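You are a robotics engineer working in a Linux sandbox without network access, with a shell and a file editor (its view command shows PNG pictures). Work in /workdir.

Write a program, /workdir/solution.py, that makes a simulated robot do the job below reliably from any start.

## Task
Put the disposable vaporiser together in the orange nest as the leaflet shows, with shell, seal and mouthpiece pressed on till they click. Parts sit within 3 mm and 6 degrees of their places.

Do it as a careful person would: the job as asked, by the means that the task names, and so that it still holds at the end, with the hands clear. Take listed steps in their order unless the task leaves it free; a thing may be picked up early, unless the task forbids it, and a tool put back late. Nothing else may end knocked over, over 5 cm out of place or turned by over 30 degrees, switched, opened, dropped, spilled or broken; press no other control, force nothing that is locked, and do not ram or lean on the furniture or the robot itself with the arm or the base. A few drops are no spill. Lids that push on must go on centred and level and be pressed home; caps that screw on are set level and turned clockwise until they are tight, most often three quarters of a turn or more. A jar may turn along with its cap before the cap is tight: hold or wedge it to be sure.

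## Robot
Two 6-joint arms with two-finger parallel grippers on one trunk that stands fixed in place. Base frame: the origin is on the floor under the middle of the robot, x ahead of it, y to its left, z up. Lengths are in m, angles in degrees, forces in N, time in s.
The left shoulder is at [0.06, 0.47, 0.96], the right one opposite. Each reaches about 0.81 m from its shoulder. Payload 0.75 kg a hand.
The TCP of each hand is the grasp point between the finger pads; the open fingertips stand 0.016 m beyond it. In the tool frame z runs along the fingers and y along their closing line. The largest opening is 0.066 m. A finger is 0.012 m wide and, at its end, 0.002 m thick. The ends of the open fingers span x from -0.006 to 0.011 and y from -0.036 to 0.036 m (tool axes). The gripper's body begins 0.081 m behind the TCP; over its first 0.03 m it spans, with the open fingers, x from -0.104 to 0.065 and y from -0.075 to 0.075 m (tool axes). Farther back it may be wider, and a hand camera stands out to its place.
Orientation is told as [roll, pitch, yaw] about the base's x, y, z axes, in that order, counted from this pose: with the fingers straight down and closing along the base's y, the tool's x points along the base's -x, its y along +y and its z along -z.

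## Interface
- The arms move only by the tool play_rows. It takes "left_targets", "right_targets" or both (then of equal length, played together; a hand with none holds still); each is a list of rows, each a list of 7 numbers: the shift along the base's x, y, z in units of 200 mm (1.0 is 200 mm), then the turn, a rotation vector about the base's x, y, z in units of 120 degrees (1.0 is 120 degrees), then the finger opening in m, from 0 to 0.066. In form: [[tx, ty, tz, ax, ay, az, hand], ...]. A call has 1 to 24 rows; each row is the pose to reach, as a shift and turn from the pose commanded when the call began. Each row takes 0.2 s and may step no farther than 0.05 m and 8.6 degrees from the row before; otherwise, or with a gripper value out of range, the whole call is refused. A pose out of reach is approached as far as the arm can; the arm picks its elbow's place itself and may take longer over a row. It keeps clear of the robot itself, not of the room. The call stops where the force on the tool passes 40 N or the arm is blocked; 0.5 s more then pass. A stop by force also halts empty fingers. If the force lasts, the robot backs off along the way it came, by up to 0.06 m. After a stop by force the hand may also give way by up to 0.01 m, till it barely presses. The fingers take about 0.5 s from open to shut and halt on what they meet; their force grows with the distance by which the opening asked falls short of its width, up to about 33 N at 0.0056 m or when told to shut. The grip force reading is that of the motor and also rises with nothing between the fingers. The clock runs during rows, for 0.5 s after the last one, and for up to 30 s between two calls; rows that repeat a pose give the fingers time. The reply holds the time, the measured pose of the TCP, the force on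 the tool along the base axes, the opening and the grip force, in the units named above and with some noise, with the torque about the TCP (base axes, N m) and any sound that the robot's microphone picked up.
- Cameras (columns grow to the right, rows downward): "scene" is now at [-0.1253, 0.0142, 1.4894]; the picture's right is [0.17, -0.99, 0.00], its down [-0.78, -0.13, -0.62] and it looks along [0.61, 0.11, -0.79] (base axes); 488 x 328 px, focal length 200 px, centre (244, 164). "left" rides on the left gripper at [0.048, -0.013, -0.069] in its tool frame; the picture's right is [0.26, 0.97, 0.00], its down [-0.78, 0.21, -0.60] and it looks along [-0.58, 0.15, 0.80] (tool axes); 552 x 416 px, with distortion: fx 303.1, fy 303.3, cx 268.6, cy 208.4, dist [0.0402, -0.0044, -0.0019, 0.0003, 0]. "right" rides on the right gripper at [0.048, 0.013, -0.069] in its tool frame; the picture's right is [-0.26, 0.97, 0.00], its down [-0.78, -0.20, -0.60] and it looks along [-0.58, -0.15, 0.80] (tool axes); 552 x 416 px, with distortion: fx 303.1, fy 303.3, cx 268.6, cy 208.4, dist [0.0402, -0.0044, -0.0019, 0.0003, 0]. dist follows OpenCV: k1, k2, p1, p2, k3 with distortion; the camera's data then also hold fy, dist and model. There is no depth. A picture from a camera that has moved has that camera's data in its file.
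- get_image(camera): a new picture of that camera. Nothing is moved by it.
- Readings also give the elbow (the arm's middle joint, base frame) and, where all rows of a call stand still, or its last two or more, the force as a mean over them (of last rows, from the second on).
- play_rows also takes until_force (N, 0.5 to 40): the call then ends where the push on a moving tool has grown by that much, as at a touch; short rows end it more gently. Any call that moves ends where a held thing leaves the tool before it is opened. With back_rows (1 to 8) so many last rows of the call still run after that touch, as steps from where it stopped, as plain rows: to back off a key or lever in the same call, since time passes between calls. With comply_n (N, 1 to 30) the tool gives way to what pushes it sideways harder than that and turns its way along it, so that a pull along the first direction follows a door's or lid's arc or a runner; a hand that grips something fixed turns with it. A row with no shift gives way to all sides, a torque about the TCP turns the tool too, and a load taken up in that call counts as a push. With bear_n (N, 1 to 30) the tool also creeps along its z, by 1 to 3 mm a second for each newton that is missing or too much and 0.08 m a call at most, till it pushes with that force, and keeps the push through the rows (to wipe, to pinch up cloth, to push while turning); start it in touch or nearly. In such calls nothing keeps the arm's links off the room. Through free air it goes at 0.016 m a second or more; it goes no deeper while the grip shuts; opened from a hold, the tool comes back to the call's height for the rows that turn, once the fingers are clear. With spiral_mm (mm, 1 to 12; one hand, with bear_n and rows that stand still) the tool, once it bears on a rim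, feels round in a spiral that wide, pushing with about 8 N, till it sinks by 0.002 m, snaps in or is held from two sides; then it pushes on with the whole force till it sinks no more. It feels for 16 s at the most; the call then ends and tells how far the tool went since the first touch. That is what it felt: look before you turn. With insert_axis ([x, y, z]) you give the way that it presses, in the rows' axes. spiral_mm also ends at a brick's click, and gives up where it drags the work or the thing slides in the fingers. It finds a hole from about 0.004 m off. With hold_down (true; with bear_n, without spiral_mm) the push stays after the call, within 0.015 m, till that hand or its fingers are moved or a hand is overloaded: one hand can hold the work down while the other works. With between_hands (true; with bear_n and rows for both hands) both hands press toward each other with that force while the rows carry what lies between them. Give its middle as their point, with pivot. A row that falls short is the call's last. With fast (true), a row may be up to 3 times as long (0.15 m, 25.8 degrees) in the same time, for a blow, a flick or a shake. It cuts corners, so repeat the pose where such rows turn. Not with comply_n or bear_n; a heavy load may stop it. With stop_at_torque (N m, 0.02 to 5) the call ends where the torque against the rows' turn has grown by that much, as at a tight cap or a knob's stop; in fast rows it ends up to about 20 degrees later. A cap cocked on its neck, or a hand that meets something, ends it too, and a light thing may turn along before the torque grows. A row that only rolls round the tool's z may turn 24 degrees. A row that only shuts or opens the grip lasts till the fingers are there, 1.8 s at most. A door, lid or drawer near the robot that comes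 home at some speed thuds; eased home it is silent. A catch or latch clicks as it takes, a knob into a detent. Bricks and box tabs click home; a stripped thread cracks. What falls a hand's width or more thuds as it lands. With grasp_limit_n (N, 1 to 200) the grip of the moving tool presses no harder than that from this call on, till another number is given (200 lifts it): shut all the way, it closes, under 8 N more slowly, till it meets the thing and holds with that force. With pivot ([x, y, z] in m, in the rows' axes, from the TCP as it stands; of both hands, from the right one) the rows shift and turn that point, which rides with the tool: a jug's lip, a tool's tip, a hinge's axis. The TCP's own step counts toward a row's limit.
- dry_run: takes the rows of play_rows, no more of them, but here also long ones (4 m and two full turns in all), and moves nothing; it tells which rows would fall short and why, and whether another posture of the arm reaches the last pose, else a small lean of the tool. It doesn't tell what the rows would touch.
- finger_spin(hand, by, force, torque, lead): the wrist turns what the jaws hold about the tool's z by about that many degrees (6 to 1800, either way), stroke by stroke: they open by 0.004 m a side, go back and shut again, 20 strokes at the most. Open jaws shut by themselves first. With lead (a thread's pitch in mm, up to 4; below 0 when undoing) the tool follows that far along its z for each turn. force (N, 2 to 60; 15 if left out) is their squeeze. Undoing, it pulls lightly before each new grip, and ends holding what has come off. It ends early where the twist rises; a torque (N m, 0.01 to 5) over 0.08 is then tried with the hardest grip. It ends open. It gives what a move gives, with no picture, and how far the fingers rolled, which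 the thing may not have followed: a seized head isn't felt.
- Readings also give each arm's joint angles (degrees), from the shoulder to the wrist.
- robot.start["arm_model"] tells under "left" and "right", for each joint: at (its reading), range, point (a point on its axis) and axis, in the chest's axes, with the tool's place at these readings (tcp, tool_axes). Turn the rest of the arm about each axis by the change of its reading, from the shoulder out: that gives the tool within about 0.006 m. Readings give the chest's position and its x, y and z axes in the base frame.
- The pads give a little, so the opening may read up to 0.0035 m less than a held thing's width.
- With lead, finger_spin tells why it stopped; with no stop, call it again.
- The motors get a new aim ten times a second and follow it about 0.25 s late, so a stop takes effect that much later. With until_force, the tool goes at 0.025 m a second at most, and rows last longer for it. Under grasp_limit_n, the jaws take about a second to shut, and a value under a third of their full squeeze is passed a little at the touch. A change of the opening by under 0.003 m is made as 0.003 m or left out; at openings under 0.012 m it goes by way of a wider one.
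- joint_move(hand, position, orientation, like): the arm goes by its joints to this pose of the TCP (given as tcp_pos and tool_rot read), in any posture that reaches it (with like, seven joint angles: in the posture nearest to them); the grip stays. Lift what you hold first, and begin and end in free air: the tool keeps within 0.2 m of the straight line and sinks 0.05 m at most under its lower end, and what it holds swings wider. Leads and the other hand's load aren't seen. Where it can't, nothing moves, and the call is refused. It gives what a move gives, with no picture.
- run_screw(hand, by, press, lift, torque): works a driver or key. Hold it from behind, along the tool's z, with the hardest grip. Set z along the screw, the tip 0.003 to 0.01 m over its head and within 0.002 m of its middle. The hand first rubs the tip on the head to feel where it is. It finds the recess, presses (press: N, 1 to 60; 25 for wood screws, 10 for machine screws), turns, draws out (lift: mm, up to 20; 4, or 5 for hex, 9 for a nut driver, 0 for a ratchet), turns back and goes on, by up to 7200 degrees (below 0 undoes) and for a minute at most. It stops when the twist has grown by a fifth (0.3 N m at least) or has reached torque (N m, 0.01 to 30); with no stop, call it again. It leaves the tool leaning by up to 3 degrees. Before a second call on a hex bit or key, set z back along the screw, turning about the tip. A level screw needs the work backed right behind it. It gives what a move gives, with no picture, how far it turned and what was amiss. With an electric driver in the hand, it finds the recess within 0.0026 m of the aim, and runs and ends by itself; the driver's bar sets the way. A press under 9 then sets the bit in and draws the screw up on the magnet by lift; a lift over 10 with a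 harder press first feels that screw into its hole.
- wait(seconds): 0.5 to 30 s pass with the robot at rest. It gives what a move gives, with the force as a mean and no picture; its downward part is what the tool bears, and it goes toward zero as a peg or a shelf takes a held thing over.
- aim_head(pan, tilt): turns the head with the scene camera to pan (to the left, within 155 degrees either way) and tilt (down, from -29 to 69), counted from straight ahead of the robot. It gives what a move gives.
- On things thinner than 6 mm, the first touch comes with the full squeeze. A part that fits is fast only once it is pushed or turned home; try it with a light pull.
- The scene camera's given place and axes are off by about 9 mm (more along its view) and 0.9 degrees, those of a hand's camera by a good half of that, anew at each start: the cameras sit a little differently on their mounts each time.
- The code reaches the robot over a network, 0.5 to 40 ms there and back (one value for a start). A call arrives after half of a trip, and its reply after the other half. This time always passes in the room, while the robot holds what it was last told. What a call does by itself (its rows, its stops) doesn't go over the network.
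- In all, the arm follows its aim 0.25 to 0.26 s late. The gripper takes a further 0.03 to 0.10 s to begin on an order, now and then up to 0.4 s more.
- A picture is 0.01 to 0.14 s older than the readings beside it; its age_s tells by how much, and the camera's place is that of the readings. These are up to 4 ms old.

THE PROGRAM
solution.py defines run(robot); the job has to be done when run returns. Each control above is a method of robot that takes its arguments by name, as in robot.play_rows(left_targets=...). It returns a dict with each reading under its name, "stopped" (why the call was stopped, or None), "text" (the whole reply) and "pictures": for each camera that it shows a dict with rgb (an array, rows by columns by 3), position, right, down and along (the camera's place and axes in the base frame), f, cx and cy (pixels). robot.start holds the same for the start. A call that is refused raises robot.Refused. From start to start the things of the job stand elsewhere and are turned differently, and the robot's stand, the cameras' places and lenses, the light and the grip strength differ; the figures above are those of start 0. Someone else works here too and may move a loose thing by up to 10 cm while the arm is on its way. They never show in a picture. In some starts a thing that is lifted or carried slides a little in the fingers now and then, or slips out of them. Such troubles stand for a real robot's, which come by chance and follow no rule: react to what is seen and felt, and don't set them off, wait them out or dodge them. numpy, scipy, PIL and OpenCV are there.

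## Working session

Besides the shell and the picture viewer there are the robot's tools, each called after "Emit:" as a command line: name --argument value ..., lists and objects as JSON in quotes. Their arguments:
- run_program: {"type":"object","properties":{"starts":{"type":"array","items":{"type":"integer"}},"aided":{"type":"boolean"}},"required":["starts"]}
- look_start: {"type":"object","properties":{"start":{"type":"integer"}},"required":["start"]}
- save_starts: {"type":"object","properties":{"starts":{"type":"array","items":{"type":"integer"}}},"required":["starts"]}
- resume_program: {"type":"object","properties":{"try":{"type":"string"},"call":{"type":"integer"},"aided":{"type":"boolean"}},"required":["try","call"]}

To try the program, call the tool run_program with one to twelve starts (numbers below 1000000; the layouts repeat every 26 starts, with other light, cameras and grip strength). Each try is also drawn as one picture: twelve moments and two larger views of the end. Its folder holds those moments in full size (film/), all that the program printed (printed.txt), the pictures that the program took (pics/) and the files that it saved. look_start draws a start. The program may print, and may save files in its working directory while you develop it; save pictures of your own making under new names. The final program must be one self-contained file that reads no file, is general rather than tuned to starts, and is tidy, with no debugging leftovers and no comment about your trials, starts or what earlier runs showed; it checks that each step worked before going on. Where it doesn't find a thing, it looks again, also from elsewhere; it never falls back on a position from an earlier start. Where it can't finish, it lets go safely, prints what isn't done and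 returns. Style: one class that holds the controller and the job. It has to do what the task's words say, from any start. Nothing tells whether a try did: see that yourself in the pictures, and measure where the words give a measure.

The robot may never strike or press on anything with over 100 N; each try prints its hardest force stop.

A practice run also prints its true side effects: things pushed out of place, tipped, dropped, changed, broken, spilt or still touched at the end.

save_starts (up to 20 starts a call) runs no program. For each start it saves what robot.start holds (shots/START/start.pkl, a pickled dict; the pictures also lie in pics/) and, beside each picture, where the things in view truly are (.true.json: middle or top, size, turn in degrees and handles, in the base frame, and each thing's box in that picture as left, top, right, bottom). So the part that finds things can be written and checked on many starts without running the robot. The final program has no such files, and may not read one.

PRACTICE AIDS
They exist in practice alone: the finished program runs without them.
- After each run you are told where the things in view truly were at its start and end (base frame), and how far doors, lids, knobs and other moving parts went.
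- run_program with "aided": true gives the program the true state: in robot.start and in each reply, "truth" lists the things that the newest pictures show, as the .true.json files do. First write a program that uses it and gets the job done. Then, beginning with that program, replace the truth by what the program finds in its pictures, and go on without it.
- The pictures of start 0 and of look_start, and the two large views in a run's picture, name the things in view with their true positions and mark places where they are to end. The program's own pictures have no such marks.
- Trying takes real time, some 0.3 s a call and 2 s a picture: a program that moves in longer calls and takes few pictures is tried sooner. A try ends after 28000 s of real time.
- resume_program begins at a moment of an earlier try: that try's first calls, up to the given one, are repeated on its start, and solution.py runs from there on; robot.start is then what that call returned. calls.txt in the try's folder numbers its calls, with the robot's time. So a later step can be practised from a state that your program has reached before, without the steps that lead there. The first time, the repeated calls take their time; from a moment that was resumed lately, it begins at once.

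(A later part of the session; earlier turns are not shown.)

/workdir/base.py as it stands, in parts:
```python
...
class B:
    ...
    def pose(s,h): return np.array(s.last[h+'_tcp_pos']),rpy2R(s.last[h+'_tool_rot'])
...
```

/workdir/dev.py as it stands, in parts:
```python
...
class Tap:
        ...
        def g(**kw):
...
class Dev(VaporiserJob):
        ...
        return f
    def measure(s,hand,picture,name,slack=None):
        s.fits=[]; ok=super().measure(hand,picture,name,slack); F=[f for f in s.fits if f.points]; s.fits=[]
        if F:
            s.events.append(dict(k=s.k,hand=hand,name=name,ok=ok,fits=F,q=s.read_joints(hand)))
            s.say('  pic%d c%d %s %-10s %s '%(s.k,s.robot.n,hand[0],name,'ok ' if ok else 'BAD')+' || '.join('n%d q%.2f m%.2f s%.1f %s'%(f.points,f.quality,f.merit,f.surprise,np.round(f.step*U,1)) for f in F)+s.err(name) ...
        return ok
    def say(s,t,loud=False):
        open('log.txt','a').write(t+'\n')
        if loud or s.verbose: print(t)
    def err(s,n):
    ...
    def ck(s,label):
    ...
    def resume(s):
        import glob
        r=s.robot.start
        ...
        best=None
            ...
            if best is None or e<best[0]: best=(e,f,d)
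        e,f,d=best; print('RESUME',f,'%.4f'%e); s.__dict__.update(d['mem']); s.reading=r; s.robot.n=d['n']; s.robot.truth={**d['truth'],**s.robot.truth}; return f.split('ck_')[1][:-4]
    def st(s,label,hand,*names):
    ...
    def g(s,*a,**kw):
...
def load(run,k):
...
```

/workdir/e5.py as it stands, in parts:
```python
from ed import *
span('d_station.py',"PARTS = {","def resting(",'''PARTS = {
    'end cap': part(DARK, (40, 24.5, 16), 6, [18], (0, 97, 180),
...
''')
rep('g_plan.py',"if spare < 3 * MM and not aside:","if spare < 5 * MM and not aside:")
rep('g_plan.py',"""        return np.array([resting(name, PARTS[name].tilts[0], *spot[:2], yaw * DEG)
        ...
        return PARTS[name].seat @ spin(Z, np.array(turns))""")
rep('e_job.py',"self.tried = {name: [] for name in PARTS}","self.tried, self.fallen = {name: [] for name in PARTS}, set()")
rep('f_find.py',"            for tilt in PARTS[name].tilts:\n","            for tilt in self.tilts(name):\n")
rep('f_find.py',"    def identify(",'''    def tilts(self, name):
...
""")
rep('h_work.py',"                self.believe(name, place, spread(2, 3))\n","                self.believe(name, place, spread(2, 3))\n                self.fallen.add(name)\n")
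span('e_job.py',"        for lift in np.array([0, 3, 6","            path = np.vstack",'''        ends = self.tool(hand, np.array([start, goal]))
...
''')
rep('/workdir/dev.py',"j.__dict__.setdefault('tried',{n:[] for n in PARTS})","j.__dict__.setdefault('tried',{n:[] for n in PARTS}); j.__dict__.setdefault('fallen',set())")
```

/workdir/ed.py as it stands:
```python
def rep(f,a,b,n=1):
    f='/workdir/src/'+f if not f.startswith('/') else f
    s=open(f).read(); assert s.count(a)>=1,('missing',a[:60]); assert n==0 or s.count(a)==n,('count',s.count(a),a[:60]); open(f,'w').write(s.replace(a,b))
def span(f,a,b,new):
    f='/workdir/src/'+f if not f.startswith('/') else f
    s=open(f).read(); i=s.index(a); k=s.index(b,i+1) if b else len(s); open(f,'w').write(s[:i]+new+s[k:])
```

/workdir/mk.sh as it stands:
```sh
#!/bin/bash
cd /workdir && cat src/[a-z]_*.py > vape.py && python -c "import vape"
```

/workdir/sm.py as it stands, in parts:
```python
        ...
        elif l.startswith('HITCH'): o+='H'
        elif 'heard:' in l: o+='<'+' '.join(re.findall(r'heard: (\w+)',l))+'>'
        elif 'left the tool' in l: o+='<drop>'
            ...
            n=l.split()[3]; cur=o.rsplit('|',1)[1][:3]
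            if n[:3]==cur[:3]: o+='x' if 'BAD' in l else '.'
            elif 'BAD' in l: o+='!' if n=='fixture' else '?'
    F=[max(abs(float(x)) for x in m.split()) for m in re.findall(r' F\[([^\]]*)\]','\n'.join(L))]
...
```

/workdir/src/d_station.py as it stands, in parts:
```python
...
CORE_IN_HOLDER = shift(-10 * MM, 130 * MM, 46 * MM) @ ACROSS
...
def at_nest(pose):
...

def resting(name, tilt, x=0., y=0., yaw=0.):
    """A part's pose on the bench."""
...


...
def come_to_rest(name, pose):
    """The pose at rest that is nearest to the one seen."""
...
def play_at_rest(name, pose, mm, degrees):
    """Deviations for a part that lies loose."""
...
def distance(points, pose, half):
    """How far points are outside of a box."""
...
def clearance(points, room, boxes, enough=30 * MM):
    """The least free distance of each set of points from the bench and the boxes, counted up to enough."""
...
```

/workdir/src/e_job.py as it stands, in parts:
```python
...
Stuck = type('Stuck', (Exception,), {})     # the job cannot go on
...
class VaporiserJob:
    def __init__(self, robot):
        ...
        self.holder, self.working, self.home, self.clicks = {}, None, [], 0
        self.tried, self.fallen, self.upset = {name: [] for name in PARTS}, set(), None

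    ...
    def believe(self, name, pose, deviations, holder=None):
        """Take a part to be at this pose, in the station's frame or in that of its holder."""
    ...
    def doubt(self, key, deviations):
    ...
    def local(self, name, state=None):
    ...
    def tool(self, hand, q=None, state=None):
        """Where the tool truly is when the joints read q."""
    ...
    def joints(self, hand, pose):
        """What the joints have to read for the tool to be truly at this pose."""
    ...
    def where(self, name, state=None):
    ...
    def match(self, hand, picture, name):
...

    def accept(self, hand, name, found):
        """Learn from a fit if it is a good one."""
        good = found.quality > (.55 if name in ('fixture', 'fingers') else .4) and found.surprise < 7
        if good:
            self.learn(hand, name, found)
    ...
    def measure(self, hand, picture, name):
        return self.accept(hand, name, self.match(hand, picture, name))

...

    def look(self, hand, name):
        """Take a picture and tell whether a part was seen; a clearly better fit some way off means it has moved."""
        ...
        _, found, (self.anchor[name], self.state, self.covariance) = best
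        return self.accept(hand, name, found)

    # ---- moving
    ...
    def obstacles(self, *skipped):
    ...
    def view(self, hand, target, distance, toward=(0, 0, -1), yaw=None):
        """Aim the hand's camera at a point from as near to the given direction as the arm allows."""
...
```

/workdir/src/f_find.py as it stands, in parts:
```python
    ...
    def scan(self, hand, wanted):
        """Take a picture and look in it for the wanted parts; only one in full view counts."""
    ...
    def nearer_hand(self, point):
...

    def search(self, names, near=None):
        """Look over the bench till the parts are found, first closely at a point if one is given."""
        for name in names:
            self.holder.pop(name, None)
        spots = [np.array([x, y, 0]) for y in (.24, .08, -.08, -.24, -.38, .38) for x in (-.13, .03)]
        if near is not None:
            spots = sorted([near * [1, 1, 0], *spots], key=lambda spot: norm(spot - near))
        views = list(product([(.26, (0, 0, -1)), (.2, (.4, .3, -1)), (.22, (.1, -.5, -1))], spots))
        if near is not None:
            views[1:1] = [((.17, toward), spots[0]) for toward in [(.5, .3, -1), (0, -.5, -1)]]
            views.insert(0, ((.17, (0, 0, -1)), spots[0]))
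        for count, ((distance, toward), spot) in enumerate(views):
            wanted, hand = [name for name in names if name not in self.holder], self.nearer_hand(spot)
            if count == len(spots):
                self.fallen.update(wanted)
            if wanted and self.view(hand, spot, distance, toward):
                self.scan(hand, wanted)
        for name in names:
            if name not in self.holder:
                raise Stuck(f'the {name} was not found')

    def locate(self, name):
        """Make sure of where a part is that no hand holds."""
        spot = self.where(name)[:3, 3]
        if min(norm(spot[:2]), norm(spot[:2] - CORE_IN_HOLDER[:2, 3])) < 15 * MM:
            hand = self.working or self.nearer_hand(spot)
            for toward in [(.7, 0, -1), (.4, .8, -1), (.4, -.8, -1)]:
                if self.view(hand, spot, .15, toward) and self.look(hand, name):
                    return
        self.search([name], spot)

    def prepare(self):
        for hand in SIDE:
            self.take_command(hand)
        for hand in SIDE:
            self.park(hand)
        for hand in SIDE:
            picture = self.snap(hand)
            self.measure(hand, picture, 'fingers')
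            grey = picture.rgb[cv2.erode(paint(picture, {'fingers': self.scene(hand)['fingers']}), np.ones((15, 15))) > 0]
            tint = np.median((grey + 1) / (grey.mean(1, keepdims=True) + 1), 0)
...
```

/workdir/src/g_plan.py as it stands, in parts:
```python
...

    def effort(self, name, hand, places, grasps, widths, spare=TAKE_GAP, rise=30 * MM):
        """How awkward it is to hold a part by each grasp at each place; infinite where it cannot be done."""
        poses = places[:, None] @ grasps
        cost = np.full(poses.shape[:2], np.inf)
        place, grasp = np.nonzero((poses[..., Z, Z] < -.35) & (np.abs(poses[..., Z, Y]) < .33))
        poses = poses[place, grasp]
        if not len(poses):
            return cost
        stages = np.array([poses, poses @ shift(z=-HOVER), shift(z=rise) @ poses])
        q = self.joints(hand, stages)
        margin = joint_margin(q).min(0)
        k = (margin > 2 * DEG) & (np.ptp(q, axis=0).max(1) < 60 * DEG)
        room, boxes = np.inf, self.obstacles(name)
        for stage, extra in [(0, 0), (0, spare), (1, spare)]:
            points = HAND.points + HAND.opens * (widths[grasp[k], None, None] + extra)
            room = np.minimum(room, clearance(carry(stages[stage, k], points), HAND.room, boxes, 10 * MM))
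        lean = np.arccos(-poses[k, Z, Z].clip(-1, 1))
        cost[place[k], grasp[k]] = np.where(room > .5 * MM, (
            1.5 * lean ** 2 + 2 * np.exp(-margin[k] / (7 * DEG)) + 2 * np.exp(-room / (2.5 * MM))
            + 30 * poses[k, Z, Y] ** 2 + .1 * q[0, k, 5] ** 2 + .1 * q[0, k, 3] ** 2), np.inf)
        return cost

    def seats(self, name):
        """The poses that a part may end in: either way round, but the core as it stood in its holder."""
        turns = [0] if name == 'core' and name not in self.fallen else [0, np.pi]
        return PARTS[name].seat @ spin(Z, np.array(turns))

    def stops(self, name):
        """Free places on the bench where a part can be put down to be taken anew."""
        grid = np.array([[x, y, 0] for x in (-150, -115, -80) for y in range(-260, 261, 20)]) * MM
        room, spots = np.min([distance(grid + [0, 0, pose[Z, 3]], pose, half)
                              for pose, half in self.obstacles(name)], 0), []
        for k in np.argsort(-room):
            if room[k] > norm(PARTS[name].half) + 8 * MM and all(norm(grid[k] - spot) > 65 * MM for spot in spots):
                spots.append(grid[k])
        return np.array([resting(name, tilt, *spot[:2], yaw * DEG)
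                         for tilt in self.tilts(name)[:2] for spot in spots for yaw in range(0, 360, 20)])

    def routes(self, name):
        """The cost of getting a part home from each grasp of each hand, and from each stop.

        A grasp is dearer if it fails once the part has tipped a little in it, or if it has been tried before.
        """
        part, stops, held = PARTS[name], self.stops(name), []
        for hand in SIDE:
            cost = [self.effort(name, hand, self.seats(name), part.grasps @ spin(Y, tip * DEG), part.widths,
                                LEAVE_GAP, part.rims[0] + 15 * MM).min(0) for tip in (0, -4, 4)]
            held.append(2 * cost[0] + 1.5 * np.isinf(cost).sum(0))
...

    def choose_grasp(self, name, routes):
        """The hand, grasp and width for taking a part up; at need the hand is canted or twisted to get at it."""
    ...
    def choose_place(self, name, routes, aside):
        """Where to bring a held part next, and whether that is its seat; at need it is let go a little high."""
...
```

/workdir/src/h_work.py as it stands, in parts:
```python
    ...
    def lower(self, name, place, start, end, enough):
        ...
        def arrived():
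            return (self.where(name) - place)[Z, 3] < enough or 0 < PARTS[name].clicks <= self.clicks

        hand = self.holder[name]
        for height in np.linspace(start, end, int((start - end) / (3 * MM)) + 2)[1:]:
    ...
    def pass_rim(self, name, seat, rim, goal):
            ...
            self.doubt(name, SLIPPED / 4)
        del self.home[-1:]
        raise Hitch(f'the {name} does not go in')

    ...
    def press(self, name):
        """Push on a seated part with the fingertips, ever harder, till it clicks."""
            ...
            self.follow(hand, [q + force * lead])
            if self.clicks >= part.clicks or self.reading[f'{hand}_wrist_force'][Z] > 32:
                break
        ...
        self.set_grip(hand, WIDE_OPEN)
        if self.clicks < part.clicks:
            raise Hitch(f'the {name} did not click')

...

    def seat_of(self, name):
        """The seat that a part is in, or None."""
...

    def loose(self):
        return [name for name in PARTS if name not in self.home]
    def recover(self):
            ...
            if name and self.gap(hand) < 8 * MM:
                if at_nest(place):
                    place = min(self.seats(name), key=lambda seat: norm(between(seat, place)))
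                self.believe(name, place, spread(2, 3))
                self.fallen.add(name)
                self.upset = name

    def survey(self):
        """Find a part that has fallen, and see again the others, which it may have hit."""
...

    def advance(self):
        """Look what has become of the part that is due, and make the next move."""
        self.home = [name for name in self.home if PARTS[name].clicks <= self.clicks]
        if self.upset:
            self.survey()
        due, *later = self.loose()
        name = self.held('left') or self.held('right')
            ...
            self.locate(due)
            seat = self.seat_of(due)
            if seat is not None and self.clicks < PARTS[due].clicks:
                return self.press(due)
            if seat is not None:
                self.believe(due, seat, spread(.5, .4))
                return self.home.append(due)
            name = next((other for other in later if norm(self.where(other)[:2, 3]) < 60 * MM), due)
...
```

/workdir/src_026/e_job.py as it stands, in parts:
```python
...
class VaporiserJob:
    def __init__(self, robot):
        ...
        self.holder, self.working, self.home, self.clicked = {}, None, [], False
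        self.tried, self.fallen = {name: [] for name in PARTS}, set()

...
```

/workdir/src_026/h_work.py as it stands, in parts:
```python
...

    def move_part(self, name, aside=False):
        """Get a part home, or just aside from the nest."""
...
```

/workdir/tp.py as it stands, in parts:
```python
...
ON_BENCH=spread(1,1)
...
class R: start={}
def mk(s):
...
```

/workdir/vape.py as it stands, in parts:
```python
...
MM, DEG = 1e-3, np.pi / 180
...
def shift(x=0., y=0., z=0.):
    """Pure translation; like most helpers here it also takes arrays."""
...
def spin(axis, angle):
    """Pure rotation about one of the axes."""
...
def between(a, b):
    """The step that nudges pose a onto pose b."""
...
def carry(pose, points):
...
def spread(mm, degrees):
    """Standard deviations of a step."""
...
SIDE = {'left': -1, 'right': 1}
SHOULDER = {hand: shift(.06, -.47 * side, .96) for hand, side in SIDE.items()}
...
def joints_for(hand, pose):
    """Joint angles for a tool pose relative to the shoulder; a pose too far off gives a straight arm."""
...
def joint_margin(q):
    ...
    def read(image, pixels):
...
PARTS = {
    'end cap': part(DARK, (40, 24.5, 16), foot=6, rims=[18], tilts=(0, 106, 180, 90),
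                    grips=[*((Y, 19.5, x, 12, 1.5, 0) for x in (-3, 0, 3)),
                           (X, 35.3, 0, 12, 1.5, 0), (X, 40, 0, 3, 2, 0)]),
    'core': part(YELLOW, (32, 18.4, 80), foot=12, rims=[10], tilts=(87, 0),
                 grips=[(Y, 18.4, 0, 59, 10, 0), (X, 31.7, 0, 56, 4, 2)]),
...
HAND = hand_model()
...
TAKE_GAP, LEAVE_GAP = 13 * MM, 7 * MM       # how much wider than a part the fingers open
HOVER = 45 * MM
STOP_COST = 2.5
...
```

```bash
cd /workdir; export OMP_NUM_THREADS=1 OPENBLAS_NUM_THREADS=1; python - <<'E'
from ed import *
span('g_plan.py','    def effort(','    def seats(','''    def effort(self, name, hand, places, grasps, widths, spare=TAKE_GAP, rise=30 * MM):
        """How awkward it is to hold a part by each grasp at each place; infinite where it cannot be done."""
        if len(places) * len(grasps) > 20000:
            return np.vstack([self.effort(name, hand, half, grasps, widths, spare, rise)
                              for half in np.array_split(places, 2)])
        poses = places[:, None] @ grasps
        cost = np.full(poses.shape[:2], np.inf)
        place, grasp = np.nonzero((poses[..., Z, Z] < -.35) & (np.abs(poses[..., Z, Y]) < .33))
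        poses = poses[place, grasp]
        k = joint_margin(joints_for(hand, inv(SHOULDER[hand]) @ self.local('station') @ poses)) > -3 * DEG
        k &= (poses[:, Z, :3] @ HAND.points.T - HAND.room).min(1) + poses[:, Z, 3] > 0
        if not k.any():
            return cost
        place, grasp, poses = place[k], grasp[k], poses[k]
        stages = np.array([poses, poses @ shift(z=-HOVER), shift(z=rise) @ poses])
        q = self.joints(hand, stages)
        margin = joint_margin(q).min(0)
        k = (margin > 2 * DEG) & (np.ptp(q, axis=0).max(1) < 60 * DEG)
        room, boxes = np.inf, self.obstacles(name)
        for stage, extra in [(0, 0), (0, spare), (1, spare)]:
            points = HAND.points + HAND.opens * (widths[grasp[k], None, None] + extra)
            room = np.minimum(room, clearance(carry(stages[stage, k], points), HAND.room, boxes, 10 * MM))
        lean = np.arccos(-poses[k, Z, Z].clip(-1, 1))
        cost[place[k], grasp[k]] = np.where(room > .5 * MM, (
            1.5 * lean ** 2 + 2 * np.exp(-margin[k] / (7 * DEG)) + 2 * np.exp(-room / (2.5 * MM))
            + 30 * poses[k, Z, Y] ** 2 + .1 * q[0, k, 5] ** 2 + .1 * q[0, k, 3] ** 2), np.inf)
        return cost

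''')
span('g_plan.py','    def stops(','    def routes(','''    def stops(self, name):
        """Free places on the bench where a part can be put down to be taken anew, and where it then lies.

        A fallen part may need turning over, so it may be put down on any side; a squat one may be
        let go aslant, to drop onto its foot.
        """
        part, spots = PARTS[name], []
        grid = np.array([[x, y, 0] for x in (-150, -115, -80) for y in range(-260, 261, 20)]) * MM
        room = np.min([distance(grid + [0, 0, pose[Z, 3]], pose, half) for pose, half in self.obstacles(name)], 0)
        for k in np.argsort(-room):
            if room[k] > norm(part.half) + 8 * MM and all(norm(grid[k] - spot) > 65 * MM for spot in spots):
                spots.append(grid[k])
        tilts, step = [(part.tilts[0],) * 2], 20
        if name in self.fallen and part.half[Z] < 15 * MM:
            tilts = [(0, 0), (25, 0), (-25, 0), *((side * part.tilts[1],) * 2 for side in (1, -1))]
            step = 30
        return np.moveaxis([[resting(name, tilt, *spot[:2], yaw * DEG) for tilt in pair]
                            for pair in tilts for spot in spots for yaw in range(0, 360, step)], 1, 0)

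''')
span('g_plan.py',"        part, stops, held = PARTS[name], self.stops(name), []","    def choose_grasp(","""        part, (stops, lies), held = PARTS[name], self.stops(name), []
        for hand in SIDE:
            cost = [self.effort(name, hand, self.seats(name), part.grasps @ spin(Y, tip * DEG), part.widths,
                                LEAVE_GAP, part.rims[0] + 15 * MM).min(0) for tip in (0, -4, 4)]
            held.append(2 * cost[0] + 1.5 * np.isinf(cost).sum(0))
        worn = np.tile(part.drawbacks * 1., (len(SIDE), 1))
        for hand, grasp in self.tried[name]:
            worn[list(SIDE).index(hand)] += 2 * ((part.grasps * grasp)[:, :3, :3].sum((1, 2)) > 2.9)
        poses, index = np.unique(np.array([stops, lies]).reshape(-1, 4, 4), axis=0, return_inverse=True)
        effort = np.array([self.effort(name, hand, poses, part.grasps, part.widths) for hand in SIDE])
        putting, taking = np.split(effort[:, index.ravel()], 2, axis=1)
        held = held + worn
        for _ in range(3):
            rest = STOP_COST + (taking + held[:, None]).min((0, 2))
            held = np.minimum(held, (putting + rest[:, None]).min(1) + worn)
        return Record(held=held, stops=stops, rest=rest)

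""")
E
./mk.sh; cat > tf.py <<'E'
# offline planner test on fallen / moved parts
from tp import *
from multiprocessing import Pool
def sim(j,n):
    o=''
    for it in range(6):
        r=j.routes(n); h,g,w=j.choose_grasp(n,r); P=j.where(n); j.tried[n].append((h,g))
        o+=' %s%.0f'%(h[0].upper(),lean(P@g)); j.believe(n,inv(g),ON_BENCH,h); j.reading={h+'_finger_gap':w}
        P,home=j.choose_place(n,r,False); o+='>%.0f'%lean(P@g)
        if home: return o+' ok w%.0f'%(w*1e3)
        P=come_to_rest(n,P); j.believe(n,P,ON_BENCH); o+='[t%.0f]'%np.degrees(np.arccos(P[2,2].clip(-1,1)))
    return o+' LOOP'
def one(a):
    seed,n,tilt=a; R=np.random.default_rng(seed); s=int(R.integers(26)); j=mk(s)
    for m in PARTS:
        if m==n: break
        j.believe(m,PARTS[m].seat,ON_BENCH); j.home.append(m)
    if n not in j.holder: return ''
    P0=j.where(n)
    for _ in range(999):
        if tilt is None: a=R.uniform(0,7); P=shift(*(R.uniform(.05,.1)*np.array([np.cos(a),np.sin(a)])))@P0
        else: P=resting(n,tilt,R.uniform(-.16,.04),R.uniform(-.22,.22),R.uniform(0,7))
        pts=carry(P,np.array(list(product(*[np.linspace(-h,h,7) for h in PARTS[n].half]))))
        if min(distance(pts,*b).min() for b in j.obstacles(n))>.002 and P[0,3]>-.185: break
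    j.believe(n,P,ON_BENCH)
    if tilt is not None: j.fallen.add(n)
    t=time.time()
    try: o=sim(j,n)
    except Stuck as e: o=' STUCK '+str(e)[:12]
    return 'seed%d s%d %s t%s at %s yaw%.0f:%s %.0fs'%(seed,s,n[:5],tilt,np.round(P[:2,3]*1e3),np.degrees(np.arctan2(P[1,0],P[0,0])),o,time.time()-t)
if __name__=='__main__':
    N=int(sys.argv[2]); names=sys.argv[3].split(',') if len(sys.argv)>3 else list(PARTS)
    jobs=[(n,t) for n in names for t in (PARTS[n].tilts if sys.argv[1]=='fall' else [None]*(n!='core'))]
    for o in Pool(2).imap(one,[(100*k+i,*a) for k,a in enumerate(jobs) for i in range(N)]): print(o,flush=True)
E
time python tf.py fall 3
```

```text
seed0 s22 end c t0 at [-106. -202.] yaw7: R10>15[t0] L10>10 ok w20 15s
seed1 s12 end c t0 at [  30. -157.] yaw20: R10>10[t0] L0>0 ok w20 17s
seed2 s21 end c t0 at [-100.  138.] yaw37: L10>10 ok w20 9s
seed100 s19 end c t106 at [22. 83.] yaw76: L6>6[t106] L36>45[t0] L0>0 ok w20 28s
seed101 s8 end c t106 at [-88. 125.] yaw-123: L4>4[t106] L36>45[t0] L0>0 ok w20 25s
seed102 s11 end c t106 at [-47. 217.] yaw97: L36>45[t0] L0>0 ok w20 19s
seed200 s0 end c t180 at [ -27. -207.] yaw71: R30>44[t106] L36>45[t0] L10>10 ok w20 29s
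seed201 s7 end c t180 at [-53.  -5.] yaw-123: L30>44[t106] L36>45[t0] L10>10 ok w20 29s
seed202 s4 end c t180 at [-71. 139.] yaw-84: L40>34[t106] L36>45[t0] L0>0 ok w20 20s
seed300 s1 end c t90 at [ -56. -174.] yaw2: R30>35[t0] L0>0 ok w20 15s
seed301 s6 end c t90 at [-120.  -67.] yaw12: R40>25[t0] L0>0 ok w20 19s
seed302 s20 end c t90 at [-19. 219.] yaw-137: L20>45[t0] L0>0 ok w20 17s
seed400 s20 core t87 at [-38. 210.] yaw153: L37>50 ok w32 1s
seed401 s11 core t87 at [ -83. -194.] yaw-17: R3>3[t87] L37>50 ok w32 3s
seed402 s18 core t87 at [  14. -114.] yaw126: R13>13[t87] L47>40 ok w32 2s
seed500 s17 core t0 at [-66. 141.] yaw125: L10>10 ok w18 1s
seed501 s23 core t0 at [ 12. 217.] yaw29: L0>0 ok w18 1s
seed502 s5 core t0 at [-84. 139.] yaw-173: L0>0 ok w18 1s
seed600 s7 shell t90 at [-159.  139.] yaw-6: L40>50 ok w40 3s
seed601 s7 shell t90 at [-159.   75.] yaw-43: L40>50 ok w40 3s
seed602 s5 shell t90 at [-158.   74.] yaw17: L40>50 ok w40 3s
seed700 s6 shell t0 at [-109.  188.] yaw-177: L0>0 ok w40 2s
seed701 s2 shell t0 at [ 31. 128.] yaw40: L20>20 ok w40 3s
seed702 s3 shell t0 at [-62. 120.] yaw129: L0>0 ok w40 3s
seed800 s1 shell t180 at [-157.  -13.] yaw-68: STUCK no way was f 3s
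seed801 s12 shell t180 at [-100. -110.] yaw171: L50>40[t90] L40>50 ok w40 7s
seed802 s10 shell t180 at [ -78. -177.] yaw47: R50>40[t90] R40>50 ok w40 7s
seed900 s15 seal t0 at [-151.  179.] yaw65: L0>0 ok w35 7s
seed901 s16 seal t0 at [ -43. -145.] yaw-40: L20>20 ok w20 8s
seed902 s19 seal t0 at [-132.   45.] yaw49: L0>0 ok w35 7s
seed1000 s5 seal t90 at [ -54. -136.] yaw113: R10>55[t0] L0>0 ok w35 20s
seed1001 s23 seal t90 at [-134.  213.] yaw-53: L20>45[t0] L0>0 ok w35 17s
seed1002 s15 seal t90 at [-89. 109.] yaw156: L40>25[t0] L0>0 ok w35 14s
seed1100 s12 seal t180 at [-115.  101.] yaw2: R50>40[t90] L30>35[t0] L0>0 ok w35 27s
seed1101 s5 seal t180 at [-146.  139.] yaw-1: L40>50[t90] R40>25[t0] L0>0 ok w35 28s
seed1102 s9 seal t180 at [-149.  141.] yaw122: L50>40[t90] L30>35[t0] L0>0 ok w35 19s
seed1200 s18 seal t139 at [-142.   81.] yaw74: L19>30[t90] R30>35[t0] L0>0 ok w35 27s
seed1201 s23 seal t139 at [-55.  38.] yaw-133: L9>40[t90] L30>35[t0] L0>0 ok w35 23s
seed1202 s17 seal t139 at [ -91. -193.] yaw85: R19>30[t90] L30>35[t0] L10>10 ok w35 20s
seed1300 s13 mouth t113 at [-141.  180.] yaw27: L3>3[t113] L53>60 ok w40 5s
seed1301 s2 mouth t113 at [  11. -137.] yaw12: R3>3[t113] L53>60 ok w40 4s
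seed1302 s12 mouth t113 at [ -24. -117.] yaw-132: R3>3[t113] L53>60 ok w40 4s
seed1400 s2 mouth t0 at [  40. -217.] yaw41: R50>50 ok w23 2s
seed1401 s21 mouth t0 at [ -99. -125.] yaw-30: L10>10 ok w23 2s
seed1402 s4 mouth t0 at [-74. 124.] yaw100: L0>0 ok w23 2s
seed1500 s2 mouth t90 at [-143.  -20.] yaw-119: L10>13[t113] L53>60 ok w40 4s
seed1501 s25 mouth t90 at [-127. -109.] yaw29: R40>50 ok w23 2s
seed1502 s3 mouth t90 at [-38. 201.] yaw137: L40>50 ok w23 2s
real	4m27.427s
user	8m2.754s
sys	0m14.080s
```

```bash
cd /workdir; export OMP_NUM_THREADS=1 OPENBLAS_NUM_THREADS=1; time python tf.py move 40 > tf_move.txt; grep -c ok tf_move.txt; grep -v " ok " tf_move.txt; grep -c '\].*\].*\]' tf_move.txt
```

```text
158
seed106 s14 shell tNone at [  35. -157.] yaw-179: STUCK no way was f 3s
seed109 s14 shell tNone at [  32. -165.] yaw-179: STUCK no way was f 3s
0
real	6m33.477s
user	11m55.219s
sys	0m17.149s
```

```bash
cd /workdir; export OMP_NUM_THREADS=1 OPENBLAS_NUM_THREADS=1; python - <<'E'
from ed import *
rep('e_job.py',"self.tried, self.fallen, self.upset = {name: [] for name in PARTS}, set(), None","self.tried, self.fallen = {name: [] for name in PARTS}, set()")
rep('h_work.py',"                self.upset = name\n","                del self.home[-1:]\n")
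span('h_work.py','    def survey(','    def advance(','')
rep('h_work.py',"        if self.upset:\n            self.survey()\n","")
span('h_work.py','    def seat_of(','    def loose(','''    def nearest_seat(self, name):
        return min(self.seats(name), key=lambda seat: norm(between(seat, self.where(name))))

    def has_clicked(self, name):
        return 0 < PARTS[name].clicks <= self.clicks

    def is_seated(self, name):
        """Whether a part is in its seat; one that has clicked is fast to the stack and cannot be set right."""
        if self.has_clicked(name) and not at_nest(self.where(name)):
            raise Stuck('the stack has left the nest')
        return self.has_clicked(name) or norm(between(self.nearest_seat(name), self.where(name)) / spread(3, 6)) < 1

''')
rep('h_work.py',"""                if at_nest(place):
                    place = min(self.seats(name), key=lambda seat: norm(between(seat, place)))
                self.believe(name, place, spread(2, 3))
""","""                self.believe(name, self.nearest_seat(name) if at_nest(place) else place, spread(2, 3))
""")
rep('h_work.py',"""            seat = self.seat_of(due)
            if seat is not None and self.clicks < PARTS[due].clicks:
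                return self.press(due)
            if seat is not None:
                self.believe(due, seat, spread(.5, .4))
""","""            if self.is_seated(due):
                if self.clicks < PARTS[due].clicks:
                    return self.press(due)
                self.believe(due, self.nearest_seat(due), spread(.5, .4))
""")
rep('h_work.py',"or 0 < PARTS[name].clicks <= self.clicks\n\n        hand","or self.has_clicked(name)\n\n        hand")
rep('h_work.py',"if self.clicks >= part.clicks or self.reading","if self.has_clicked(name) or self.reading")
rep('h_work.py',"        if self.clicks < part.clicks:\n","        if not self.has_clicked(name):\n")
span('f_find.py','    def search(','    def prepare(','''    def search(self, names, near=None):
        """Look over the bench till the parts are found, first closely at a point if one is given.

        If one round does not find them, they may have tumbled, or lie where another part was taken to be.
        """
        def sweep(views, sought):
            for name in sought:
                self.holder.pop(name, None)
            for distance, toward, spot in views:
                if set(names) <= set(self.holder):
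                    break
                if self.view(self.nearer_hand(spot), spot, distance, toward):
                    self.scan(self.working, [name for name in sought if name not in self.holder])
            return [name for name in names if name not in self.holder]

        spots, close = [np.array([x, y, 0]) for y in (.24, .08, -.08, -.24, -.38, .38) for x in (-.13, .03)], []
        if near is not None:
            spots = sorted([near * [1, 1, 0], *spots], key=lambda spot: norm(spot - near))
            close = [(.17, toward, spots[0]) for toward in [(0, 0, -1), (.5, .3, -1), (0, -.5, -1)]]
        wide, *slanted = ([(distance, toward, spot) for spot in spots] for distance, toward in
                          [(.26, (0, 0, -1)), (.2, (.4, .3, -1)), (.22, (.1, -.5, -1))])
        missing = sweep(close[:1] + wide[:1] + close[1:] + wide[1:], names)
        if missing:
            others = [name for name in self.holder if not self.holder[name] and not in_fixture(self.where(name))]
            self.fallen.update(missing)
            missing = sweep(close + slanted[0] + slanted[1] + wide, missing + others)
            self.holder.update(dict.fromkeys(others))
        if missing:
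            raise Stuck(f'the {" and the ".join(missing)} could not be found')

    def locate(self, name):
        """Make sure of where a part is that no hand holds."""
        spot = self.where(name)[:3, 3]
        if in_fixture(self.where(name)):
            hand = self.working or self.nearer_hand(spot)
            for toward in [(.7, 0, -1), (.4, .8, -1), (.4, -.8, -1)]:
                if self.view(hand, spot, .15, toward) and self.look(hand, name, .55):
                    return
        self.search([name], spot)

''')
rep('d_station.py',"def resting(",'''def in_fixture(pose):
    return at_nest(pose) or at_nest(inv(CORE_IN_HOLDER) @ pose)


def resting(''')
rep('e_job.py','''    def accept(self, hand, name, found):
        """Learn from a fit if it is a good one."""
        good = found.quality > (.55 if name in ('fixture', 'fingers') else .4) and found.surprise < 7
''','''    def accept(self, hand, name, found, quality):
        """Learn from a fit if it is good enough."""
        good = found.quality > quality and found.surprise < 7
''')
rep('e_job.py',"return self.accept(hand, name, self.match(hand, picture, name))","return self.accept(hand, name, self.match(hand, picture, name), .4 if name in PARTS else .55)")
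rep('e_job.py',"def look(self, hand, name):","def look(self, hand, name, quality=.4):")
rep('e_job.py',"        return self.accept(hand, name, found)\n","        return self.accept(hand, name, found, quality)\n")
D='/workdir/dev.py'
span(D,"    def measure(s,","    def say(",'''    def accept(s,hand,name,found,quality):
        ok=super().accept(hand,name,found,quality); F=[f for f in s.fits if f.points]; s.fits=[]
        if F:
            G=[F[0]]+[f for f in F[1:] if f is found or len(F)==2]
            s.say('  pic%d c%d %s %-10s %s '%(s.k,s.robot.n,hand[0],name,'ok ' if ok else 'BAD')+' || '.join('*'*(f is found and f is not F[0])+'n%d q%.2f m%.2f s%.1f %s'%(f.points,f.quality,f.merit,f.surprise,np.round(f.step*U,1)) for f in G)+s.err(name))
        return ok
    def circle(s,hand,pose,radius):
        super().circle(hand,pose,radius); s.say('    glide CIRCLE%.0f c%d miss%s F%s'%(radius*1e3,s.robot.n,np.round(between(pose,s.tool(hand))*U,1),np.round(s.reading[hand+'_wrist_force'])))
''')
span(D,"    def move_part(","    def prepare(",'''    def advance(s):
        due=s.loose()[0]
        if due!=getattr(s,'due',None): s.due=due; s.ck(due.replace(' ',''))
        return super().advance()
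''')
rep(D,"s.__dict__.update(d['mem']); s.reading=r;","s.__dict__.update(d['mem']); s.clicks=max([PARTS[n].clicks for n in s.home]+[0]); s.reading=r;")
rep('/workdir/sm.py',"        elif 'heard:' in l:","        elif 'CIRCLE' in l: o+='o' if 'CIRCLE2' in l else 'O'\n        elif 'heard:' in l:")
rep('/workdir/sm.py',"o+='x' if 'BAD' in l else '.'","o+='x' if 'BAD' in l else '*' if '*' in l else '.'")
rep('/workdir/sm.py',"elif 'BAD' in l: o+='!' if n=='fixture' else '?'","elif 'BAD' in l and n=='fixture': o+='!'")
E
./mk.sh; python - <<'E'
import re,glob,numpy as np
Q={}
for d in glob.glob('/workdir/runs/02[2346]_*'):
    L=open(d+'/log.txt').read().split('\n')
    for i,l in enumerate(L):
        m=re.match(r'LOCATE (end cap|\w+) .*at \[(.*)\]',l)
        if m:
            p=np.array(m.group(2).split(),float)
            if min(np.hypot(*p[:2]),np.hypot(p[0]+10,p[1]-130))<15:
                for x in L[i+1:i+5]:
                    k=re.match(r'  pic\d+ c\d+ . %s +\w+ +n(\d+) q([\d.]+)'%m.group(1),x)
                    if k: Q.setdefault(m.group(1),[]).append((float(k.group(2)),d[-11:])); break
for n,q in Q.items(): print(n,len(q),sorted(q)[:5])
E
python - <<'E'
from dev import *
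# false positives: part believed at its seat in pictures where it is absent
import glob
for r,s in [(26,5),(26,6),(26,12),(26,17),(26,22),(26,20)]:
    o=''
    for name,prev in [('end cap',None),('core','end cap'),('shell','core'),('seal','shell'),('mouthpiece','seal')]:
        L=open('runs/%03d_start%d/log.txt'%(r,s)).read()
        k=int(re.search(r'LOCATE %s c\d+ t\d+ pic(\d+)'%name,L).group(1)) if prev else 5
        j,h,p=load((r,s),k)
        if prev: j.believe(prev,PARTS[prev].seat,spread(.5,.4))
        j.measure(h,p,'fixture'); j.believe(name,PARTS[name].seat,spread(2,3)); f=j.match(h,p,name); j.doubt(name,play_at_rest(name,PARTS[name].seat,7,12)); g=j.match(h,p,name)
        o+=' | %s q%.2f m%.2f, q%.2f m%.2f'%(name[:4],f.quality,f.merit,g.quality,g.merit)
    print(s,o)
E
```

```text
end cap 29 [(0.57, '026_start18'), (0.59, '026_start22'), (0.6, '023_start22'), (0.62, '026_start11'), (0.65, '026_start13')]
core 50 [(0.81, '023_start10'), (0.82, '026_start15'), (0.82, '026_start17'), (0.83, '023_start25'), (0.84, '/026_start7')]
shell 45 [(0.11, '022_start25'), (0.73, '/023_start7'), (0.74, '024_start24'), (0.76, '/022_start7'), (0.79, '/026_start7')]
seal 39 [(0.86, '/022_start9'), (0.89, '026_start22'), (0.91, '023_start25'), (0.91, '026_start13'), (0.91, '026_start13')]
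mouthpiece 35 [(0.63, '/026_start7'), (0.79, '026_start22'), (0.82, '026_start20'), (0.85, '022_start21'), (0.85, '026_start13')]
5  | end  q0.29 m0.04, q0.15 m0.14 | core q0.24 m0.11, q0.29 m0.18 | shel q0.11 m0.04, q0.12 m0.06 | seal q0.34 m0.21, q0.37 m0.23 | mout q0.39 m0.16, q0.48 m0.21
6  | end  q0.34 m0.04, q0.14 m0.13 | core q0.27 m0.11, q0.25 m0.16 | shel q0.04 m0.04, q0.04 m0.05 | seal q0.39 m0.17, q0.47 m0.20 | mout q0.43 m0.33, q0.43 m0.24
12  | end  q0.30 m0.05, q0.17 m0.15 | core q0.19 m0.13, q0.20 m0.14 | shel q0.11 m0.04, q0.05 m0.04 | seal q0.47 m0.17, q0.46 m0.19 | mout q0.40 m0.28, q0.43 m0.22
17  | end  q0.33 m0.04, q0.14 m0.13 | core q0.24 m0.12, q0.32 m0.18 | shel q0.01 m0.04, q0.19 m0.07 | seal q0.10 m0.13, q0.24 m0.22 | mout q0.07 m0.02, q0.36 m0.14
22  | end  q0.36 m0.06, q0.12 m0.11 | core q0.20 m0.13, q0.19 m0.15 | shel q0.13 m0.09, q0.12 m0.11 | seal q0.18 m0.07, q0.33 m0.16 | mout q0.10 m0.19, q0.50 m0.26
20  | end  q0.33 m0.05, q0.22 m0.14 | core q0.18 m0.09, q0.30 m0.16 | shel q0.12 m0.04, q0.11 m0.05 | seal q0.47 m0.21, q0.66 m0.25 | mout q0.32 m0.11, q0.42 m0.18
```

```bash
cd /workdir; sed -i 's/self.look(hand, name, .55)/self.look(hand, name, .5)/' src/f_find.py; ./mk.sh
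```

```text
(no output)
```

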